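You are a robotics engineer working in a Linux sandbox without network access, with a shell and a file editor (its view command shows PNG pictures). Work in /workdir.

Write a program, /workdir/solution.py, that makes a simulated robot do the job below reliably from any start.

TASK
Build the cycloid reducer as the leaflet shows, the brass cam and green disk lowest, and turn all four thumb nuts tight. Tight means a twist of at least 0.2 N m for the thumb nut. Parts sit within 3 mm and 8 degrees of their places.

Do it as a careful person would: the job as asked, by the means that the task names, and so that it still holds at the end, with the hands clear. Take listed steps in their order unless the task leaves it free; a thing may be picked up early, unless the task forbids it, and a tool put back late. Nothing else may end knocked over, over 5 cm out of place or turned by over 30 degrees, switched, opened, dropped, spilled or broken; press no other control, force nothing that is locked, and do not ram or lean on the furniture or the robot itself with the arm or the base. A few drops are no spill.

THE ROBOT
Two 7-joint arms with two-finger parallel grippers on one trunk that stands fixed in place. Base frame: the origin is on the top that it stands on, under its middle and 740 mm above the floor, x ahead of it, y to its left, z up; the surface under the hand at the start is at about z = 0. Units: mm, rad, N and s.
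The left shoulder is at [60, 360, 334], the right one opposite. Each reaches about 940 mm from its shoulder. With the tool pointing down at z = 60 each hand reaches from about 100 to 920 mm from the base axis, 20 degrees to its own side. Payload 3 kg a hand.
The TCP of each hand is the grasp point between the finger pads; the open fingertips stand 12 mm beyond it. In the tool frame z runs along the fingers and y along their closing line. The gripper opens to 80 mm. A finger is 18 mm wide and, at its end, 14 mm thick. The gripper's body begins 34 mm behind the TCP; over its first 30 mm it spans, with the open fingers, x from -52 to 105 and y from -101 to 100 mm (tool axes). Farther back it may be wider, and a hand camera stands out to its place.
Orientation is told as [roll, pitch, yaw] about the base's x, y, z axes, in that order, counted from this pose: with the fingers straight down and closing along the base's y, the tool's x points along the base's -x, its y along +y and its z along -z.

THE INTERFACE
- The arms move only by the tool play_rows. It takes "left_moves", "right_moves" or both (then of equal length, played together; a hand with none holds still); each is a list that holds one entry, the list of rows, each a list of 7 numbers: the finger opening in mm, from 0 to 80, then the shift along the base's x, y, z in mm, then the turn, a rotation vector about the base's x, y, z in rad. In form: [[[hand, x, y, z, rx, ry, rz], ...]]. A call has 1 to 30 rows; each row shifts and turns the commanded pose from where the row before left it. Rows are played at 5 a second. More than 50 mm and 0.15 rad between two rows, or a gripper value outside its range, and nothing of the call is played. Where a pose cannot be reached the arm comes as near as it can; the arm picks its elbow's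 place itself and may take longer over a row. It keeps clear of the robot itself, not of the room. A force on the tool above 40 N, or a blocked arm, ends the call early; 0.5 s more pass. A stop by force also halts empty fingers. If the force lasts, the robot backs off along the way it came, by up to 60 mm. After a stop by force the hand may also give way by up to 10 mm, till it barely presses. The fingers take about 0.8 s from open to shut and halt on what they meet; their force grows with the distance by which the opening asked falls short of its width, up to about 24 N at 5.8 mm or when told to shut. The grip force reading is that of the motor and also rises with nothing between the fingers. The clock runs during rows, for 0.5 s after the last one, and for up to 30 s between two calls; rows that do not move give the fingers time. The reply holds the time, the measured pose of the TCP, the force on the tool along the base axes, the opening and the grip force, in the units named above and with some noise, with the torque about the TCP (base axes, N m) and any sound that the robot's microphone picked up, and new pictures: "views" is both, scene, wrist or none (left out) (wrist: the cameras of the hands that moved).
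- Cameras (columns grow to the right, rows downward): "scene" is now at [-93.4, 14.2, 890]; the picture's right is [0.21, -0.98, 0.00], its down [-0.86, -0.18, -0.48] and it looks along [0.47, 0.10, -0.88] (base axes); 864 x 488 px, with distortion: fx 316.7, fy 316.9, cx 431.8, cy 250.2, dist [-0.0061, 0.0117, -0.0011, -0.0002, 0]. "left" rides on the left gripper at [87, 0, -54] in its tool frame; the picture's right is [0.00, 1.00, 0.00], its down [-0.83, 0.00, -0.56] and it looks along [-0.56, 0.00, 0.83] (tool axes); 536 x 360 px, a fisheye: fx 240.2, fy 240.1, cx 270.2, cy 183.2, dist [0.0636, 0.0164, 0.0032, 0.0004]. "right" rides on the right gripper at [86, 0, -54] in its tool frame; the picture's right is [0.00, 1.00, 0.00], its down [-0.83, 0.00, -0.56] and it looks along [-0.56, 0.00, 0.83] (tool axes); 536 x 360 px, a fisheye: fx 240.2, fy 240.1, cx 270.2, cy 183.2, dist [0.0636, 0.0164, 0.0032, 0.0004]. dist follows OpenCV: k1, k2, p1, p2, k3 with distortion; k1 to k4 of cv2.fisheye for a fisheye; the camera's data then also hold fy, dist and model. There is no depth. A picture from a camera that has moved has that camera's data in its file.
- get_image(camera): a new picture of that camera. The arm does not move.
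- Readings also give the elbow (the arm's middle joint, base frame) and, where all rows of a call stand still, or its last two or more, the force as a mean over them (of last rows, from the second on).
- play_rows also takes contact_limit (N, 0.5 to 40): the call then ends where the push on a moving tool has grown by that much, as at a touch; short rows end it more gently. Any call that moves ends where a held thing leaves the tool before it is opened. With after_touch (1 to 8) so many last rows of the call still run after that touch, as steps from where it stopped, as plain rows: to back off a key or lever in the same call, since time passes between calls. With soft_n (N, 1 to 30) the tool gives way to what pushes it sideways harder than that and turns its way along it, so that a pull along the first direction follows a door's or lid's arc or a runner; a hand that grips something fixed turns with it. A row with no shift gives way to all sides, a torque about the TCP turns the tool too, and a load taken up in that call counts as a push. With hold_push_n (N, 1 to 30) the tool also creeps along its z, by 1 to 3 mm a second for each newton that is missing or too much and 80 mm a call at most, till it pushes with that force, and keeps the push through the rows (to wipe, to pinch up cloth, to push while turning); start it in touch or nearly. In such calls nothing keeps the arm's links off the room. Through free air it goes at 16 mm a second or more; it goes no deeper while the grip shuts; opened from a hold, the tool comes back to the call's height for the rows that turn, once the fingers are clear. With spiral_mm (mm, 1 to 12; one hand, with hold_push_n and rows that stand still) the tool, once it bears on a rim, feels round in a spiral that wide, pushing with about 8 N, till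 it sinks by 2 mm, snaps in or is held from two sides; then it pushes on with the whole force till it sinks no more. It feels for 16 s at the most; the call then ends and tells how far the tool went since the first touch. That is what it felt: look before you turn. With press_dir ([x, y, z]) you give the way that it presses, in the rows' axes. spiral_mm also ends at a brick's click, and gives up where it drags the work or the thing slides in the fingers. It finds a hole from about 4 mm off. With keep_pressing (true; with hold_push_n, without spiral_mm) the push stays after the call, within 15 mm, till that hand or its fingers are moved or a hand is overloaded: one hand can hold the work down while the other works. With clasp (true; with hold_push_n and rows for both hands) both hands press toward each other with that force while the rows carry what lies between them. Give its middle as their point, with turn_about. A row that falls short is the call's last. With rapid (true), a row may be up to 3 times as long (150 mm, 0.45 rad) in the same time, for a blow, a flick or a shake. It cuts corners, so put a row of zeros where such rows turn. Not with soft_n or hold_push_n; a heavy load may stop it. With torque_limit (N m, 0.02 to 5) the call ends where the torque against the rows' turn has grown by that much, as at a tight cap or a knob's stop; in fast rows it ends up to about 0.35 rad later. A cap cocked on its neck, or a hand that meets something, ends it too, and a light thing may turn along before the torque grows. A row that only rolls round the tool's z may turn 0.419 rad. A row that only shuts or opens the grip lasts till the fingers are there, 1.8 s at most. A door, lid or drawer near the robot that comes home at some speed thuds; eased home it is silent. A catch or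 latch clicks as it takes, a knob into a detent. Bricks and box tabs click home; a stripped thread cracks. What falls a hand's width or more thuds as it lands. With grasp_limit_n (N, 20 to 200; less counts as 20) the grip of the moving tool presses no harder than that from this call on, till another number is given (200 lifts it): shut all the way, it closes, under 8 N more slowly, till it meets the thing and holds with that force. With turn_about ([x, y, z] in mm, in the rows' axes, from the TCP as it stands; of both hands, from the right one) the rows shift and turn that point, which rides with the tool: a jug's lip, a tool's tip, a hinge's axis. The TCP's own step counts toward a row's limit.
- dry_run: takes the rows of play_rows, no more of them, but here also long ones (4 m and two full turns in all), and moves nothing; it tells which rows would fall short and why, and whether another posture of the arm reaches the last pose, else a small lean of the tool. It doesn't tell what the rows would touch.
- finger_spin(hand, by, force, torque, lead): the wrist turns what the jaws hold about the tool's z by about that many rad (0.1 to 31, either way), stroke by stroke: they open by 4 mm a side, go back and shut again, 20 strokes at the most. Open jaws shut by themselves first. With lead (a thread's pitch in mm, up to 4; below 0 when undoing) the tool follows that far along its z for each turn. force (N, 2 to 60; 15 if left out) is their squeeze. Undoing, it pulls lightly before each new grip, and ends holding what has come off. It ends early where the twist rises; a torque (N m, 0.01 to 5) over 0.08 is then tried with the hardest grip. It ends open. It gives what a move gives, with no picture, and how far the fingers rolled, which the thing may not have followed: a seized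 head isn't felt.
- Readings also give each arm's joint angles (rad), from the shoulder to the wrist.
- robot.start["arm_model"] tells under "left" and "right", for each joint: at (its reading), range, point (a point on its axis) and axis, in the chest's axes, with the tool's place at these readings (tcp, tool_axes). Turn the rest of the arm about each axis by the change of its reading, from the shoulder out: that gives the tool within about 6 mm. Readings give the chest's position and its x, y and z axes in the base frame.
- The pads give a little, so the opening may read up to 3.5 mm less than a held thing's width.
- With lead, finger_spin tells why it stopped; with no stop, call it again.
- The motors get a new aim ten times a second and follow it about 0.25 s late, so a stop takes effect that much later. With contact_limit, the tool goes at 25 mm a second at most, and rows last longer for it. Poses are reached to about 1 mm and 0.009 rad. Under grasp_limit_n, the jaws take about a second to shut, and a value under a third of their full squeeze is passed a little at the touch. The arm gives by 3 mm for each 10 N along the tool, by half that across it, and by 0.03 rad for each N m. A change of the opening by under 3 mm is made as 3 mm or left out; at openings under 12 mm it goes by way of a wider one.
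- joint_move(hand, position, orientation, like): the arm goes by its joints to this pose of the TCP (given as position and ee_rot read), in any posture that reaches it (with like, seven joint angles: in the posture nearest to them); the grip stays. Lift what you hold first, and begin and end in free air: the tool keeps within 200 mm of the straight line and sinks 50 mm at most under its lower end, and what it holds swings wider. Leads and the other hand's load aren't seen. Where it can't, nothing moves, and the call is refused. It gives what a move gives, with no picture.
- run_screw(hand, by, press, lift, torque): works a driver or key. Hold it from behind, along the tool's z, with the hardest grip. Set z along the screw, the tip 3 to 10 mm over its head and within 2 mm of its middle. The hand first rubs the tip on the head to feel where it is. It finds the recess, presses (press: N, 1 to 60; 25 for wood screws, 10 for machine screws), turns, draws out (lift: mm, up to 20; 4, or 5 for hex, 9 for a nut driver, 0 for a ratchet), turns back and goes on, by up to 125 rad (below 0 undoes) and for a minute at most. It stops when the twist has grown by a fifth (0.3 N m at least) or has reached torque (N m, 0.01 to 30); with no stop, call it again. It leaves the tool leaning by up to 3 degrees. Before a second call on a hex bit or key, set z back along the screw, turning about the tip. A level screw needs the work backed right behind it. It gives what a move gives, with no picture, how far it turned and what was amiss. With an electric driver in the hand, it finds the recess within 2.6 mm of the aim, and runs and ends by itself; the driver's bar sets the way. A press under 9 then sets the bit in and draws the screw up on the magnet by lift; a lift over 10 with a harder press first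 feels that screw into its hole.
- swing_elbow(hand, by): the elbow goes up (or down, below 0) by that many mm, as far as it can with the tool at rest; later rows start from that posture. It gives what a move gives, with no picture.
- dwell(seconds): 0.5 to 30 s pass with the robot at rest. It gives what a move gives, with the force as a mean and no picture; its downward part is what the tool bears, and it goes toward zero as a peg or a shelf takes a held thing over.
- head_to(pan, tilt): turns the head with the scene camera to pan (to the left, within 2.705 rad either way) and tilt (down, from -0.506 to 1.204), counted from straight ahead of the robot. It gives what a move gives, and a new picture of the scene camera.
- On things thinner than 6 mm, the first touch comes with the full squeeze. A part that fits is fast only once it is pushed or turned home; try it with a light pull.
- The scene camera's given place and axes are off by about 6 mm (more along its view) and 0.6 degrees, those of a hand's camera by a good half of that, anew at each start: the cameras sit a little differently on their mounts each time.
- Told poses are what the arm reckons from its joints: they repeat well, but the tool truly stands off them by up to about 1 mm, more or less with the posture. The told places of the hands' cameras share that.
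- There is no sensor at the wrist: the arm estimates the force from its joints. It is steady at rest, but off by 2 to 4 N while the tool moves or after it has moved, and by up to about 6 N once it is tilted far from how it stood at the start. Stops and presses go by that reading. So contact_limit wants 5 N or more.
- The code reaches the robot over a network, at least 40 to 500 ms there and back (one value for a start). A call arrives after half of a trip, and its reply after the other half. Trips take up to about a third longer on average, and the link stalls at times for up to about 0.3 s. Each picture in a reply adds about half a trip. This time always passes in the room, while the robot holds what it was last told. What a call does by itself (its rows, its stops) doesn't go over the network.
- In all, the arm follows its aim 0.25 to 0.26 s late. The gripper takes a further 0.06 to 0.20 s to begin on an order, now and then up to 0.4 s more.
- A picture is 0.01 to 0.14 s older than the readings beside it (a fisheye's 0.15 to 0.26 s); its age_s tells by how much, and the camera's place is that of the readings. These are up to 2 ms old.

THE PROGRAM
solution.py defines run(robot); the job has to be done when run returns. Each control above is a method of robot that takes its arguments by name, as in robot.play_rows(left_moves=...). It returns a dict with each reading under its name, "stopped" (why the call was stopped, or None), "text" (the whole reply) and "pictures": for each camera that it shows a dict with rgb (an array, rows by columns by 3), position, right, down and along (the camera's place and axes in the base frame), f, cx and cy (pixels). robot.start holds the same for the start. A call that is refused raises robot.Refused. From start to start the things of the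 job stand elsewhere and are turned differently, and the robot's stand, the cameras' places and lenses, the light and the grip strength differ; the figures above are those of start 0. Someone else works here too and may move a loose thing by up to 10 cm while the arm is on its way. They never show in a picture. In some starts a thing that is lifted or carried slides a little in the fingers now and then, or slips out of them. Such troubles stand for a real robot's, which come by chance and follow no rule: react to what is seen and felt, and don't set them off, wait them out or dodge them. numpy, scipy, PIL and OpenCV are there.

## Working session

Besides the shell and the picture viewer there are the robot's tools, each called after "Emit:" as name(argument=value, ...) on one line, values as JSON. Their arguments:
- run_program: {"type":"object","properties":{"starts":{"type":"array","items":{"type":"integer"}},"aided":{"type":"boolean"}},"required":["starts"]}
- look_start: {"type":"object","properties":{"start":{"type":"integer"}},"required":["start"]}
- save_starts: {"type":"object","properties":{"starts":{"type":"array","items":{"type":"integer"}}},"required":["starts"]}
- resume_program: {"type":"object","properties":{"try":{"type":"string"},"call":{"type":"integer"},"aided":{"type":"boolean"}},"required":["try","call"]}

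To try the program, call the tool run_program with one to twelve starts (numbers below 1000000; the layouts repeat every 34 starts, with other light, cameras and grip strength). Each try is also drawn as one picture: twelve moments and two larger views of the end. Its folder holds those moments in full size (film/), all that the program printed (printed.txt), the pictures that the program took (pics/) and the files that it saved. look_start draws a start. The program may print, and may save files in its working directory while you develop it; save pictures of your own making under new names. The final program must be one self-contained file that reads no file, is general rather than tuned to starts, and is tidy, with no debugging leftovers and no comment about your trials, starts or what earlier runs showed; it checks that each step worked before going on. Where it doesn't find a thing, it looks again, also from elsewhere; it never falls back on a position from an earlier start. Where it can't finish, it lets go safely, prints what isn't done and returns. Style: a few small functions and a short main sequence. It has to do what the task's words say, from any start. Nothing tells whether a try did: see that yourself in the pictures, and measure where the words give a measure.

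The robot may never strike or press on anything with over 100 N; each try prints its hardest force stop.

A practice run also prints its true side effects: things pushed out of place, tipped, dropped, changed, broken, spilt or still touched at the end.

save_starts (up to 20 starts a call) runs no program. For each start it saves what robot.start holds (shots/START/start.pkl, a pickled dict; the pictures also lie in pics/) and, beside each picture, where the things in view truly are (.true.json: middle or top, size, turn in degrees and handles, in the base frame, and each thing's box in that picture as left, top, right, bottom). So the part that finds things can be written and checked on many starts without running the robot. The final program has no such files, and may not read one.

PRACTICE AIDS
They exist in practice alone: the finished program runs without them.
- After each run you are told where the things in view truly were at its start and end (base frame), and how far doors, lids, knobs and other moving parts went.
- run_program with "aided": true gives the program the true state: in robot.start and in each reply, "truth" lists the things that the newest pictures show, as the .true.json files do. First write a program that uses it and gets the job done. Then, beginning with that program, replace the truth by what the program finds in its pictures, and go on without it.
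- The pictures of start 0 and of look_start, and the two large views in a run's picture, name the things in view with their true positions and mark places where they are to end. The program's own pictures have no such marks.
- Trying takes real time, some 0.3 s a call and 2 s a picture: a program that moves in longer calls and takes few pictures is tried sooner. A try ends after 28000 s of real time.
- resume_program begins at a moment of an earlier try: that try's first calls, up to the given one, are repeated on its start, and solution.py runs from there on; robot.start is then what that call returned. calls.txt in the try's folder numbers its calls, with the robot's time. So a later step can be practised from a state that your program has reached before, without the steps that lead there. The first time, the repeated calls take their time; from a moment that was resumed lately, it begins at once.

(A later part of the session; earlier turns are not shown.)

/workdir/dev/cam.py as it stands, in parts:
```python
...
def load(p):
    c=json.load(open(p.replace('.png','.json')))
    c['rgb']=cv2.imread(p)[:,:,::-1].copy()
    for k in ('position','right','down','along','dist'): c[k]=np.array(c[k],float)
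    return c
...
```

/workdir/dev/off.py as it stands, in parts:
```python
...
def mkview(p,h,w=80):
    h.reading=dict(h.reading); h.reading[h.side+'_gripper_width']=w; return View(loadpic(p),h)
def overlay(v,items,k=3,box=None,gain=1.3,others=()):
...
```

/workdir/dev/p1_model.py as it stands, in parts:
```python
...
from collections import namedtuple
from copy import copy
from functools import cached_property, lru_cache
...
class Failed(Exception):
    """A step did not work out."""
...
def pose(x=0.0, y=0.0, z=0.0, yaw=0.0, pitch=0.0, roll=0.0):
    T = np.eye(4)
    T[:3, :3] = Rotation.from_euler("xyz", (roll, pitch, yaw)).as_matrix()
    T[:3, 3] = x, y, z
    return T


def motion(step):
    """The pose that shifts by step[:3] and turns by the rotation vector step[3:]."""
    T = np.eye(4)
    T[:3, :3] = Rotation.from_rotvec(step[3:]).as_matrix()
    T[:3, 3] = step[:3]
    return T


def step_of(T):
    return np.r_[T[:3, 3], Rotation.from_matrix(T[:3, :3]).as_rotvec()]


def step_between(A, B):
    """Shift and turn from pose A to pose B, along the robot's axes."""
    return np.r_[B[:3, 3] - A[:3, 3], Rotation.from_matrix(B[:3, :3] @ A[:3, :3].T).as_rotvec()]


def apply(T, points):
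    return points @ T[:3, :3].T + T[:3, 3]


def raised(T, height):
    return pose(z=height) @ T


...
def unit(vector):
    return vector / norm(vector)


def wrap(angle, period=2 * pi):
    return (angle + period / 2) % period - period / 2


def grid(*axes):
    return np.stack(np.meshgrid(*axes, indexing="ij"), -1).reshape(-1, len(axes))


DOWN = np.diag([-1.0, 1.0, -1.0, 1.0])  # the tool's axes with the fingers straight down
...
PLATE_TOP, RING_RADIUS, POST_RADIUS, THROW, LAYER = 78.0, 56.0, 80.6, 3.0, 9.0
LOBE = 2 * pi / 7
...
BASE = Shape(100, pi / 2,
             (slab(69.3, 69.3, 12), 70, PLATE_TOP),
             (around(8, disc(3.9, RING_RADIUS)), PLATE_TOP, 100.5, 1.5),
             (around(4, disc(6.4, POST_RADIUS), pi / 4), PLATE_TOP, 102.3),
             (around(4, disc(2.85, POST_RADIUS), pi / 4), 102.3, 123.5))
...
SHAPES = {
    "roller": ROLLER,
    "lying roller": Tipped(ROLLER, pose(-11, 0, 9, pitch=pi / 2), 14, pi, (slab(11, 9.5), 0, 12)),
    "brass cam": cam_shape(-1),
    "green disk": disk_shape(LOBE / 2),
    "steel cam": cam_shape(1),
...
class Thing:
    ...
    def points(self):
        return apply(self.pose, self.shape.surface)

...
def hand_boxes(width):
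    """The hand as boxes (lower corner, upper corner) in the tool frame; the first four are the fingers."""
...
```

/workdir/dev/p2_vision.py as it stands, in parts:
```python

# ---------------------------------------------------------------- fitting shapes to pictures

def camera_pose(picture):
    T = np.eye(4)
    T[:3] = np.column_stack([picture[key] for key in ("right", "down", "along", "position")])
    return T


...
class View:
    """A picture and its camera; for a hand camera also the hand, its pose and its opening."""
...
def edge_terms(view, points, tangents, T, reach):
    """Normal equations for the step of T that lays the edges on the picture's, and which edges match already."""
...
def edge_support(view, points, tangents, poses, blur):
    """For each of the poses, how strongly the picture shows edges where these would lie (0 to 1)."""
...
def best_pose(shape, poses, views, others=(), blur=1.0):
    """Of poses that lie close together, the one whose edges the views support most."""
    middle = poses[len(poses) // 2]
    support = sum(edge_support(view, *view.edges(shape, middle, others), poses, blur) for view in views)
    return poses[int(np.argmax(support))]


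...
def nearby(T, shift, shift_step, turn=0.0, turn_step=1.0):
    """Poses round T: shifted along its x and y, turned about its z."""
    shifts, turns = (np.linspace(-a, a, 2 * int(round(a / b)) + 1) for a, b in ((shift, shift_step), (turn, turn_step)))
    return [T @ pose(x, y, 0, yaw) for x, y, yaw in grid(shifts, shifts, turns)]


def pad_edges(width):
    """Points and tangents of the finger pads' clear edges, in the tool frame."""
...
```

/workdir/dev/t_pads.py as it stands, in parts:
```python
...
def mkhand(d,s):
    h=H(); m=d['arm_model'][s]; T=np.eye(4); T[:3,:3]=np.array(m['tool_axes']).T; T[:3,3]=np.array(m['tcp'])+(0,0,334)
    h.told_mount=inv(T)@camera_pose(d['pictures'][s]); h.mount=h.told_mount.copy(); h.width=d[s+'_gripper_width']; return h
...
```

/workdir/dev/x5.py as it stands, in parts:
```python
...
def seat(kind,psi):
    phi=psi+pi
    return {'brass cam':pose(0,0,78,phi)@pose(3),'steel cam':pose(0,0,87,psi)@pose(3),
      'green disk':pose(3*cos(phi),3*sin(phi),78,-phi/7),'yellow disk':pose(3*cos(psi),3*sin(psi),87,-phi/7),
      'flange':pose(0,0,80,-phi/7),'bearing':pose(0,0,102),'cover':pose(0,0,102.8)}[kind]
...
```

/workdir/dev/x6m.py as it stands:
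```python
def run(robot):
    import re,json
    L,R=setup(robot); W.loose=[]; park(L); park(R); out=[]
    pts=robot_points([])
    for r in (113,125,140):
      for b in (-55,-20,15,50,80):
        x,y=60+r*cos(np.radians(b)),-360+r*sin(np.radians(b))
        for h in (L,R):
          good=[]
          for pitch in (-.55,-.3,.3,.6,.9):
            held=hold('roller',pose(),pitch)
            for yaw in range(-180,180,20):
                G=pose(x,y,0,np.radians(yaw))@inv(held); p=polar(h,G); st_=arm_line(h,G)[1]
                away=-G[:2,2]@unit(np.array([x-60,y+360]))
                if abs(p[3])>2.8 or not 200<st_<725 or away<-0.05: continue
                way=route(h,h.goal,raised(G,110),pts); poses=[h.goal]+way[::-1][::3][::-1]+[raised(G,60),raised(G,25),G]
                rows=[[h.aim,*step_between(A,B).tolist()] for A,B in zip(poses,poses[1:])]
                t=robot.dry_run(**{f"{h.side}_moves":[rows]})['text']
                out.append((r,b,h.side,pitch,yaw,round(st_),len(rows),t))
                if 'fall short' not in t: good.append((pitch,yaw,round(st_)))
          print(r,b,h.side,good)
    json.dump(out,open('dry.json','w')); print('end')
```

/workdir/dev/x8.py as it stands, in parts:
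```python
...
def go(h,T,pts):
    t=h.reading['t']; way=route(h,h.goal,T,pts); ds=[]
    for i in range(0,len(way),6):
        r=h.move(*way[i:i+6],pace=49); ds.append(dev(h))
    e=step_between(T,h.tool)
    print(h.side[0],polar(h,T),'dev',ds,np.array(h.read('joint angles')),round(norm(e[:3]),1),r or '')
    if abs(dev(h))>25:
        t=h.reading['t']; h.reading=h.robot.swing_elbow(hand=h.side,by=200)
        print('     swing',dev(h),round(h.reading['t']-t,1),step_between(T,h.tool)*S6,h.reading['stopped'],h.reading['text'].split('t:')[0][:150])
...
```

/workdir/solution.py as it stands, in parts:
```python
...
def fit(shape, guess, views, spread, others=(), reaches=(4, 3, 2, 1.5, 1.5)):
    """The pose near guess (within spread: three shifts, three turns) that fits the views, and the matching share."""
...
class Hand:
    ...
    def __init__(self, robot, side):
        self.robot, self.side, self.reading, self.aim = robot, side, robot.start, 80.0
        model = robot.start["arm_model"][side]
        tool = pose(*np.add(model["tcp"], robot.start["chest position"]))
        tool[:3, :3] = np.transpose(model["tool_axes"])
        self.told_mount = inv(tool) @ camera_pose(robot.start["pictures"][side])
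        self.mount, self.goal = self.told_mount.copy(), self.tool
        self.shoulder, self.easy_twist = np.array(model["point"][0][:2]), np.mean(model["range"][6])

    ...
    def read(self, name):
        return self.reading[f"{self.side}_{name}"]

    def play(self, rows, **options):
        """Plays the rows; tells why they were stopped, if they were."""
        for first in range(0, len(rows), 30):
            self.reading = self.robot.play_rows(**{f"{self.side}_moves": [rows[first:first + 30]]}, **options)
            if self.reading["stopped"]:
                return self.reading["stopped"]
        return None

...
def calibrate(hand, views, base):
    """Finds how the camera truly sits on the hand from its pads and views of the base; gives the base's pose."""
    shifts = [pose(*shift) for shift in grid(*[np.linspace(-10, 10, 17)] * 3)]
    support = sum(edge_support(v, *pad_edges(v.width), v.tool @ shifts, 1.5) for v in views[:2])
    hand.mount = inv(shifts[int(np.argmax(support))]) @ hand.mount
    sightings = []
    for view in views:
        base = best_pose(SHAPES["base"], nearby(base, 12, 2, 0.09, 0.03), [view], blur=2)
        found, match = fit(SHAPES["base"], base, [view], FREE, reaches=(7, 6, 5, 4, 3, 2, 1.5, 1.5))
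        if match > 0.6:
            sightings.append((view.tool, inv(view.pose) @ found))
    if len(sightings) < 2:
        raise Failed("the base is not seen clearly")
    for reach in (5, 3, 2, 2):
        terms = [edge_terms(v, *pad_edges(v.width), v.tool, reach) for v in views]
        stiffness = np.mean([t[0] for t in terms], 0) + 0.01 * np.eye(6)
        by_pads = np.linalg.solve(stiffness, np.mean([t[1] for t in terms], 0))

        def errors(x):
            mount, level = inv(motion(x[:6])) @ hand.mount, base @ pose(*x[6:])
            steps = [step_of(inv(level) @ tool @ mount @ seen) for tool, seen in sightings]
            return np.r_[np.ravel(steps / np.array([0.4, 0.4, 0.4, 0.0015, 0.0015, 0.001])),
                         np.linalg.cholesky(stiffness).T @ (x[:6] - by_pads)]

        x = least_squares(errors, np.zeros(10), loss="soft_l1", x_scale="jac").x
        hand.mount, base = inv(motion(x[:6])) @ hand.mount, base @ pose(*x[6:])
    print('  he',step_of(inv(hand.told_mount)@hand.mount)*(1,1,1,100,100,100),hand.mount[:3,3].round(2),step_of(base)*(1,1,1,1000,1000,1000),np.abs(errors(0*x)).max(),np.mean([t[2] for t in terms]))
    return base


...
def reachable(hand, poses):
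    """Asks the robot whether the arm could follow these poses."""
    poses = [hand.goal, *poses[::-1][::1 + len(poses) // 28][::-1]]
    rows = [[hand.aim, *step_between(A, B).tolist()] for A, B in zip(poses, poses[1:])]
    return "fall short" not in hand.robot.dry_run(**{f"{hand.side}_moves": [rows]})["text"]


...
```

View /workdir/pics/a.png

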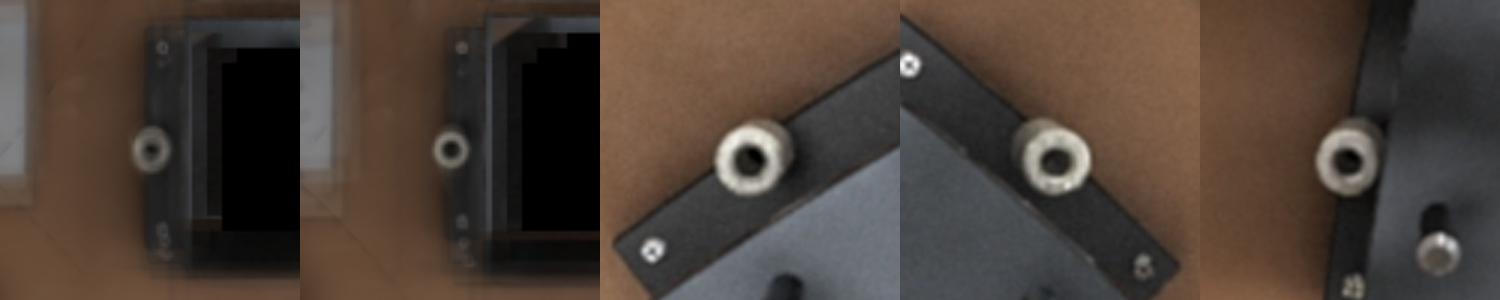

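```bash
cd /workdir/dev
cat > p3_hand.py <<'EOF'


# ---------------------------------------------------------------- moving

def rows_along(poses, width, pace):
    """Rows that lead through the poses, each at most pace mm long."""
    rows = []
    for A, B in zip(poses, poses[1:]):
        step = step_between(A, B)
        count = int(max(1, np.ceil(norm(step[:3]) / pace), np.ceil(norm(step[3:]) / 0.14)))
        rows += [[float(width), *(step / count).tolist()]] * count
    return rows


class Hand:
    """One arm with its gripper and camera. `goal` is its commanded pose, `load` what it holds, in the tool frame."""

    def __init__(self, robot, side):
        self.robot, self.side, self.reading, self.aim, self.load = robot, side, robot.start, 80.0, None
        model = robot.start["arm_model"][side]
        tool = pose(*np.add(model["tcp"], robot.start["chest position"]))
        tool[:3, :3] = np.transpose(model["tool_axes"])
        self.told_mount = inv(tool) @ camera_pose(robot.start["pictures"][side])
        self.mount, self.goal = self.told_mount.copy(), self.tool
        self.shoulder = np.array(model["point"][0][:2])
        self.easy_twist = -np.mean(model["range"][6]) * round(np.dot(model["axis"][6], tool[:3, 2]))
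        self.home = pose(480, self.shoulder[1], 430) @ DOWN

    @property
    def tool(self):
        return pose(*self.read("position"), *self.read("ee_rot")[::-1]) @ DOWN

    @property
    def width(self):
        return self.read("gripper_width")

    def read(self, name):
        return self.reading[f"{self.side}_{name}"]

    def play(self, rows, **options):
        """Plays the rows; tells why they were stopped, if they were."""
        for first in range(0, len(rows), 30):
            self.reading = self.robot.play_rows(**{f"{self.side}_moves": [rows[first:first + 30]]}, **options)
            stopped = self.reading["stopped"]
            if stopped and "left the tool" in stopped:
                self.goal, self.load = self.tool, None
                raise Failed("the part slipped out of the fingers")
            if stopped:
                return stopped
        return None

    def rest(self, count):
        return [[float(self.aim), 0, 0, 0, 0, 0, 0]] * count

    def move(self, *poses, pace=40.0):
        """Moves through the poses in free air."""
        stopped = self.play(rows_along([self.goal, *poses], self.aim, pace) + self.rest(1))
        error = step_between(poses[-1], self.tool)
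        if stopped or norm(error[:3]) > 5 or norm(error[3:]) > 0.05:
            self.goal = self.tool
            raise Failed(f"the {self.side} hand did not get to its place")
        self.goal = poses[-1]

    def feel_to(self, goal, pace, force):
        """Moves straight to the goal, or until it touches something."""
        line = unit(step_between(self.goal, goal)[:3])
        stopped = self.play(rows_along([self.goal, goal], self.aim, pace) + self.rest(1), contact_limit=force)
        self.goal = pose(*line * (line @ step_between(goal, self.tool)[:3])) @ goal if stopped else goal

    def press_in(self, force):
        """Pushes down and feels round for the hole."""
        self.play(self.rest(2), hold_push_n=force, spiral_mm=2, press_dir=[0, 0, -1])
        self.goal = self.tool

    def grip(self, width):
        self.aim = width
        self.play(self.rest(4))

    def spin(self, angle, torque):
        """Screws on what is between the fingers; tells whether the twist rose to the torque."""
        self.reading = self.robot.finger_spin(hand=self.side, by=angle, force=15, torque=torque, lead=NUT_PITCH)
        self.goal, self.aim = self.tool, self.width
        return "torque" in (self.reading["stopped"] or "")

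    def look(self):
        self.play(self.rest(2), views="wrist")
        return View(self.reading["pictures"][self.side], self)

    def reaches(self, poses):
        """Asks the robot whether the arm could follow these poses."""
        poses = [self.goal, *poses[::-1][::1 + len(poses) // 28][::-1]]
        rows = [[float(self.aim), *step_between(A, B).tolist()] for A, B in zip(poses, poses[1:])]
        return "fall short" not in self.robot.dry_run(**{f"{self.side}_moves": [rows]})["text"]

    def straighten(self):
        """Brings an elbow that has wandered sideways back over the line from shoulder to wrist."""
        joints = np.array(self.read("joint angles"))
        if abs(joints[2]) > 0.25:
            self.move(above(self, self.goal, max(0, 260 - self.goal[2, 3])))
            with suppress(self.robot.Refused):
                self.reading = self.robot.joint_move(
                    hand=self.side, position=list(self.read("position")), orientation=list(self.read("ee_rot")),
                    like=(joints + (joints[2], 0, -joints[2], 0, -joints[4], 0, 0)).tolist())
                self.goal = self.tool


def calibrate(hand, views, base):
    """Finds how the camera truly sits on the hand from its pads and views of the base; gives the base's pose."""
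    shifts = [pose(*shift) for shift in grid(*[np.linspace(-10, 10, 17)] * 3)]
    support = sum(edge_support(v, *pad_edges(v.width), v.tool @ shifts, 1.5) for v in views[:2])
    hand.mount = inv(shifts[int(np.argmax(support))]) @ hand.mount
    sightings = []
    for view in views:
        base = best_pose(BASE, nearby(base, 12, 2, 0.09, 0.03), [view], blur=2)
        found, match = fit(BASE, base, [view], (5, 5, 5, 0.03, 0.03, 0.05), reaches=(7, 6, 5, 4, 3, 2, 1.5, 1.5))
        if match > 0.6:
            sightings.append((view.tool, inv(view.pose) @ found))
    if len(sightings) < 2:
        raise Failed("the base is not seen clearly")
    for reach in (5, 3, 2, 2):
        terms = [edge_terms(v, *pad_edges(v.width), v.tool, reach) for v in views]
        stiffness = np.mean([t[0] for t in terms], 0) + 0.01 * np.eye(6)
        by_pads = np.linalg.solve(stiffness, np.mean([t[1] for t in terms], 0))

        def errors(x):
            mount, placed = inv(motion(x[:6])) @ hand.mount, base @ pose(*x[6:])
            steps = [step_of(inv(placed) @ tool @ mount @ seen) for tool, seen in sightings]
            return np.r_[np.ravel(steps / np.array([0.4, 0.4, 0.4, 0.0015, 0.0015, 0.001])),
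                         np.linalg.cholesky(stiffness).T @ (x[:6] - by_pads)]

        x = least_squares(errors, np.zeros(10), loss="soft_l1", x_scale="jac").x
        hand.mount, base = inv(motion(x[:6])) @ hand.mount, base @ pose(*x[6:])
    return base
EOF
cat > p4_plan.py <<'EOF'


# ---------------------------------------------------------------- keeping clear

def polar(hand, tool):
    """A tool pose as radius, bearing and height about the arm's foot, the wrist's twist and the lean."""
    x, y = tool[:2, 3] - hand.shoulder
    bearing = np.arctan2(y, x)
    R = np.array([[cos(bearing), sin(bearing), 0], [-sin(bearing), cos(bearing), 0], [0, 0, 1]]) @ (tool @ DOWN)[:3, :3]
    twist = np.arctan2(R[1, 0] - R[0, 1], R[0, 0] + R[1, 1]) - hand.easy_twist
    lean = np.array([-R[1, 2], R[0, 2]]) / np.sinc(np.arccos(min(R[2, 2], 1)) / pi)
    return np.array([np.hypot(x, y), bearing, tool[2, 3], wrap(twist), *lean])


def from_polar(hand, radius, bearing, z, twist, lean_x=0.0, lean_y=0.0):
    return (pose(*hand.shoulder, yaw=bearing) @ motion(np.array([radius, 0, z, lean_x, lean_y, 0]))
            @ pose(yaw=twist + hand.easy_twist) @ DOWN)


def arm_line(hand, tool):
    """Points along the arm from the top of the hand to the elbow, and how far the wrist is from the shoulder."""
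    shoulder, top = np.array([*hand.shoulder, 334]), tool[:3, 3] - 207 * tool[:3, 2]
    inward = (shoulder - top) * (1, 1, 0)
    wrist = top + 88 * unit(inward - (inward @ tool[:3, 2]) * tool[:3, 2])
    stretch, ahead = norm(wrist - shoulder), unit(wrist - shoulder)
    along = np.clip((327 ** 2 - 393 ** 2 + stretch ** 2) / (2 * stretch), -327, 327)
    elbow = shoulder + along * ahead + np.sqrt(327 ** 2 - along ** 2) * unit((0, 0, 1) - ahead[2] * ahead)
    return np.vstack([top, np.linspace(wrist, elbow, 6)]), stretch


def above(hand, tool, height):
    """The pose so much higher, and farther from the arm's foot where the elbow would else fold too far."""
    tool, outward = raised(tool, height), pose(*2 * unit(tool[:2, 3] - hand.shoulder))
    while arm_line(hand, tool)[1] < 250:
        tool = outward @ tool
    return tool


def viewpoint(hand, target, distance, twist, lean):
    """The tool pose from which the hand's camera looks at the target point."""
    turned = from_polar(hand, 0, np.arctan2(*(target[:2] - hand.shoulder)[::-1]), 0, twist, 0, lean)
    return pose(*(target - apply(turned @ hand.mount, np.array([0, 0, distance])))) @ turned


class Room:
    """What the arms keep clear of: things, the table, and the walls beyond it (at an x) and to its right (at a y)."""

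    def __init__(self, things, walls):
        self.points, self.walls = np.vstack([thing.points for thing in things]), walls
        self.tree, self.tall = cKDTree(self.points), cKDTree(self.points[self.points[:, 2] > 60])

    def clearance(self, hand, tool, boxes):
        """The least distance (up to 20) of the arm and of the boxes in the tool frame from anything."""
        reach = boxes[:, :, None] * tool[:3, :3]
        low, high, arm = reach.min(1).sum(-1) + tool[:3, 3], reach.max(1).sum(-1) + tool[:3, 3], arm_line(hand, tool)[0]
        least = min(20, low[4:, 2].min(), self.tall.query(arm, distance_upper_bound=90)[0].min() - 70,
                    self.walls[0] - max(high[:, 0].max(), arm[:, 0].max() + 70),
                    min(low[:, 1].min(), arm[:, 1].min() - 70) - self.walls[1])
        local = (self.points - tool[:3, 3]) @ tool[:3, :3]
        local = local[((local > boxes[:, 0].min(0) - 20) & (local < boxes[:, 1].max(0) + 20)).all(1)][:, None]
        beyond = np.maximum(boxes[:, 0] - local, local - boxes[:, 1])
        return (norm(np.maximum(beyond, 0), axis=2) + np.minimum(beyond.max(2), 0)).min(initial=least)

    def strain(self, hand, tool, width, rise=0):
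        """How awkward it is to come down by `rise` to the pose: infinite where the arm can't or has no room."""
        stretches = [arm_line(hand, raised(tool, height))[1] for height in (0, rise)]
        twist = abs(polar(hand, tool)[3])
        if min(stretches) < 243 or max(stretches) > 705 or twist > 2.6:
            return np.inf
        room = self.clearance(hand, tool, hand_boxes(width))
        if room > 1:
            room = min(room, self.clearance(hand, above(hand, tool, rise + 25), hand_boxes(width)))
        awkward = max(0, 7 - room) + max(0, 300 - min(stretches), max(stretches) - 620) / 20 + twist / 2
        return awkward if room > 1 else np.inf

    def route(self, hand, goal):
        """Poses that lead round the arm's foot to the goal, higher up or farther ahead where something is in the way."""
        boxes = hand_boxes(max(hand.aim, hand.width))
        if hand.load:
            boxes = np.vstack([boxes, [(hand.load.points.min(0), hand.load.points.max(0))]])
        ends = np.array([polar(hand, hand.goal), polar(hand, goal)])
        count = int(np.max(abs(ends[1] - ends[0]) / (45, 45 / ends[:, 0].max(), 45, 0.13, 0.13, 0.13))) + 2
        for bulge in (0, 60, 120, 200):
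            way = [pose(bulge * sin(pi * k / (count - 1))) @ from_polar(hand, *place)
                   for k, place in enumerate(np.linspace(*ends, count))]
            lifts = [next((lift for lift in range(0, 300, 15) if self.clearance(hand, above(hand, T, lift), boxes) > 15),
                          None) for T in way]
            if None not in lifts[1:-1]:
                lifts = maximum_filter([lift or 0 for lift in lifts], 3)
                return [above(hand, T, lift) for T, lift in zip(way, lifts)] + [goal]
        return None


# ---------------------------------------------------------------- grips and seats

# Where the jaws close (in the part's frame), how they may lean, how far down the part they reach, its width there.
Grip = namedtuple("Grip", "sites pitches depth width opening")
LEANS = (0, 0.25, -0.25, 0.5, -0.45, 0.7, 0.9)


def round_grip(kind, depth, width, pitches=LEANS):
    sites = [pose(yaw=yaw) for yaw in np.arange(0, SHAPES[kind].period or 0.1, 0.2)]
    return Grip(sites, pitches, depth, width, width + 13)


def wall_grip(lobe):
    """One finger in a disk's bore, the other on a lobe of its rim."""
    return Grip([pose(yaw=lobe) @ pose(30.6, yaw=yaw) for yaw in (pi / 2, -pi / 2)], (0,), 4, 36, 46)


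GRIPS = {
    "roller": round_grip("roller", 14, 18),
    "lying roller": Grip([pose(3)], (0, 0.3, -0.3, 0.6, 0.87), 16.5, 18, 31),
    "brass cam": round_grip("brass cam", 6.5, 30), "steel cam": round_grip("steel cam", 6.5, 30),
    "green disk": wall_grip(LOBE / 2), "yellow disk": wall_grip(0),
    "flange": round_grip("flange", 18, 40), "bearing": round_grip("bearing", 9, 52),
    "cover": Grip([pose(51), pose(51, yaw=pi)], (0, 0.25, -0.25, 0.5), 6.5, 17, 26),
    "nut": round_grip("nut", 9.5, 26),
}


def hold(kind, site, pitch):
    """The part's pose in the tool frame when the hand takes it at the site, leaning by pitch about its closing line."""
    turned, depth = pose(pitch=pitch) @ DOWN, GRIPS[kind].depth
    pad = apply(turned, grid(np.linspace(-9, 9, 19), [0], np.linspace(-5, 12, 18)))
    lowest = pad[:, 2].min()
    middle = pad[pad[:, 2] < lowest + depth, 0].mean()
    return inv(site @ pose(-middle, 0, SHAPES[kind].height - depth - lowest) @ turned)


# Places in the base's frame; the height above them at which a part is free, the opening that lets it go, and the
# height at which that is done, where the fingers have no room lower down.
Seat = namedtuple("Seat", "places free opening drop", defaults=(0,))
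DISK_TURN = pi / 14  # the disks mesh with the rollers at this turn while the brass cam points along -y
NUT_START, NUT_DOWN, NUT_PITCH = 116.5, 110.0, 1.0
SEATS = {
    "roller": Seat([pose(yaw=k * pi / 4) @ pose(RING_RADIUS, 0, PLATE_TOP) for k in range(8)], 25, 25, 2),
    "brass cam": Seat([pose(0, -THROW, PLATE_TOP, -pi / 2)], 20, 40),
    "green disk": Seat([pose(0, -THROW, PLATE_TOP, DISK_TURN)], 25, 42, 14),
    "steel cam": Seat([pose(0, THROW, PLATE_TOP + LAYER, pi / 2)], 14, 38),
    "yellow disk": Seat([pose(0, THROW, PLATE_TOP + LAYER, DISK_TURN)], 16, 42, 6),
    "flange": Seat([pose(0, 0, 80, DISK_TURN)], 24, 52),
    "bearing": Seat([pose(0, 0, 102)], 31, 62),
    "cover": Seat([pose(0, 0, 102.5)], 29, 26),
    "nut": Seat([pose(yaw=(k + 0.5) * pi / 2) @ pose(POST_RADIUS, 0, NUT_START) for k in range(4)], 11, 38),
}
ORDER = [part for part, seat in SEATS.items() for _ in seat.places]
EOF
sed -i 's/^from copy import copy/from contextlib import suppress\nfrom copy import copy/' p1_model.py
python3 -c "
import numpy as np
p=np.pi; print((-3*p/2/7)%(2*p/7), p/14)"
```

```text
0.2243994752564138 0.2243994752564138
```

```bash
cd /workdir; grep -h -E "spun|lowered|rolled|strokes|stopped" runs/024_*/printed.txt | cut -c1-170 | head -24; cat dev/mkres.py dev/sheet.py
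```

```text
    lowered pos [367.5, 206.7, 136.3] rot [0.0, -0.007, 0.789] F [-0.3, 0.7, 0.9] w 24.8 right hand): the force on the tool changed by as much as was asked; the 
fingers rolled: 17.628
strokes: 7 ['stopped', 'text', 't', 'chest position', 'chest axes', 'head pan, tilt', 'fingers rolled', 'strokes', 'truth', 'pictures']
    spun pos [367.1, 206.9, 134.1] rot [0.003, 0.009, -1.136] F [-0.3, 0.5, 0.0] w 38.4 
fingers rolled: 15.708
strokes: 6 ['stopped', 'text', 't', 'chest position', 'chest axes', 'head pan, tilt', 'fingers rolled', 'strokes', 'truth', 'pictures']
    spun pos [367.0, 206.6, 132.2] rot [0.002, 0.015, -1.152] F [0.1, 0.4, 0.6] w 38.4 
fingers rolled: 13.858
strokes: 7
stopped: the twist at the wrist rose to the torque asked for ['stopped', 'text', 't', 'chest position', 'chest axes', 'head pan, tilt', 'fingers rolled', 'strokes', 'trut
    spun pos [366.8, 206.7, 129.0] rot [0.003, -0.003, 0.606] F [1.1, 0.0, 0.2] w 38.4 rist rose to the torque asked for
fingers rolled: 17.453
strokes: 7 ['stopped', 'text', 't', 'chest position', 'chest axes', 'head pan, tilt', 'fingers rolled', 'strokes', 'truth', 'pictures']
    spun pos [367.1, 206.7, 128.7] rot [-0.009, 0.004, -1.126] F [-0.8, 0.3, -0.9] w 39.1 
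fingers rolled: 3.508
strokes: 4
stopped: the twist at the wrist rose to the torque asked for ['stopped', 'text', 't', 'chest position', 'chest axes', 'head pan, tilt', 'fingers rolled', 'strokes', 'trut
    spun pos [367.1, 207.5, 128.9] rot [0.002, -0.01, 1.578] F [0.7, -0.9, -1.0] w 39.4 rist rose to the torque asked for
fingers rolled: 18.5
strokes: 7 ['stopped', 'text', 't', 'chest position', 'chest axes', 'head pan, tilt', 'fingers rolled', 'strokes', 'truth', 'pictures']
    spun pos [367.4, 206.2, 128.6] rot [-0.003, 0.017, -1.21] F [1.6, 0.7, 0.4] w 39.1 
# usage: mkres.py RUN -> dev/res.py with the state needed to resume
exec(open('/workdir/dev/off.py').read())
S=state(sys.argv[1]); n=int(glob.glob(f'/workdir/runs/{sys.argv[1]}*')[0].split('start')[-1].split('_')[0])
hs=[Hand(FakeRobot(n),s) for s in ('left','right')]
S.update(told=[h.told_mount.tolist() for h in hs],shoulder=[h.shoulder.tolist() for h in hs],easy=[float(h.easy_twist) for h in hs])
open('/workdir/dev/res.py','w').write('\nS='+repr(S)+'\n')
import cv2,glob,sys,numpy as np
# sheet.py run first last cols [scale] [x0 y0 x1 y1]
fs=sorted(glob.glob(f'runs/{sys.argv[1]}*/pics/*.png')); fs=[f for f in fs if 'scene' not in f]
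a,b,c=map(int,sys.argv[2:5]); fs=fs[a:b or None]; k=float(sys.argv[5]) if len(sys.argv)>5 else 1
box=list(map(int,sys.argv[6:10])) or [0,0,536,360]
ims=[cv2.resize(np.clip(cv2.imread(f)[box[1]:box[3],box[0]:box[2]]*1.3,0,255).astype('uint8'),None,fx=k,fy=k,interpolation=cv2.INTER_CUBIC) for f in fs]
for i,f in zip(ims,fs): cv2.putText(i,f.split('/')[-1][:-4],(5,15),0,.5,(0,255,255),1)
while len(ims)%c: ims.append(ims[0]*0)
cv2.imwrite('pics/a.png',np.vstack([np.hstack(ims[i:i+c]) for i in range(0,len(ims),c)]))
```

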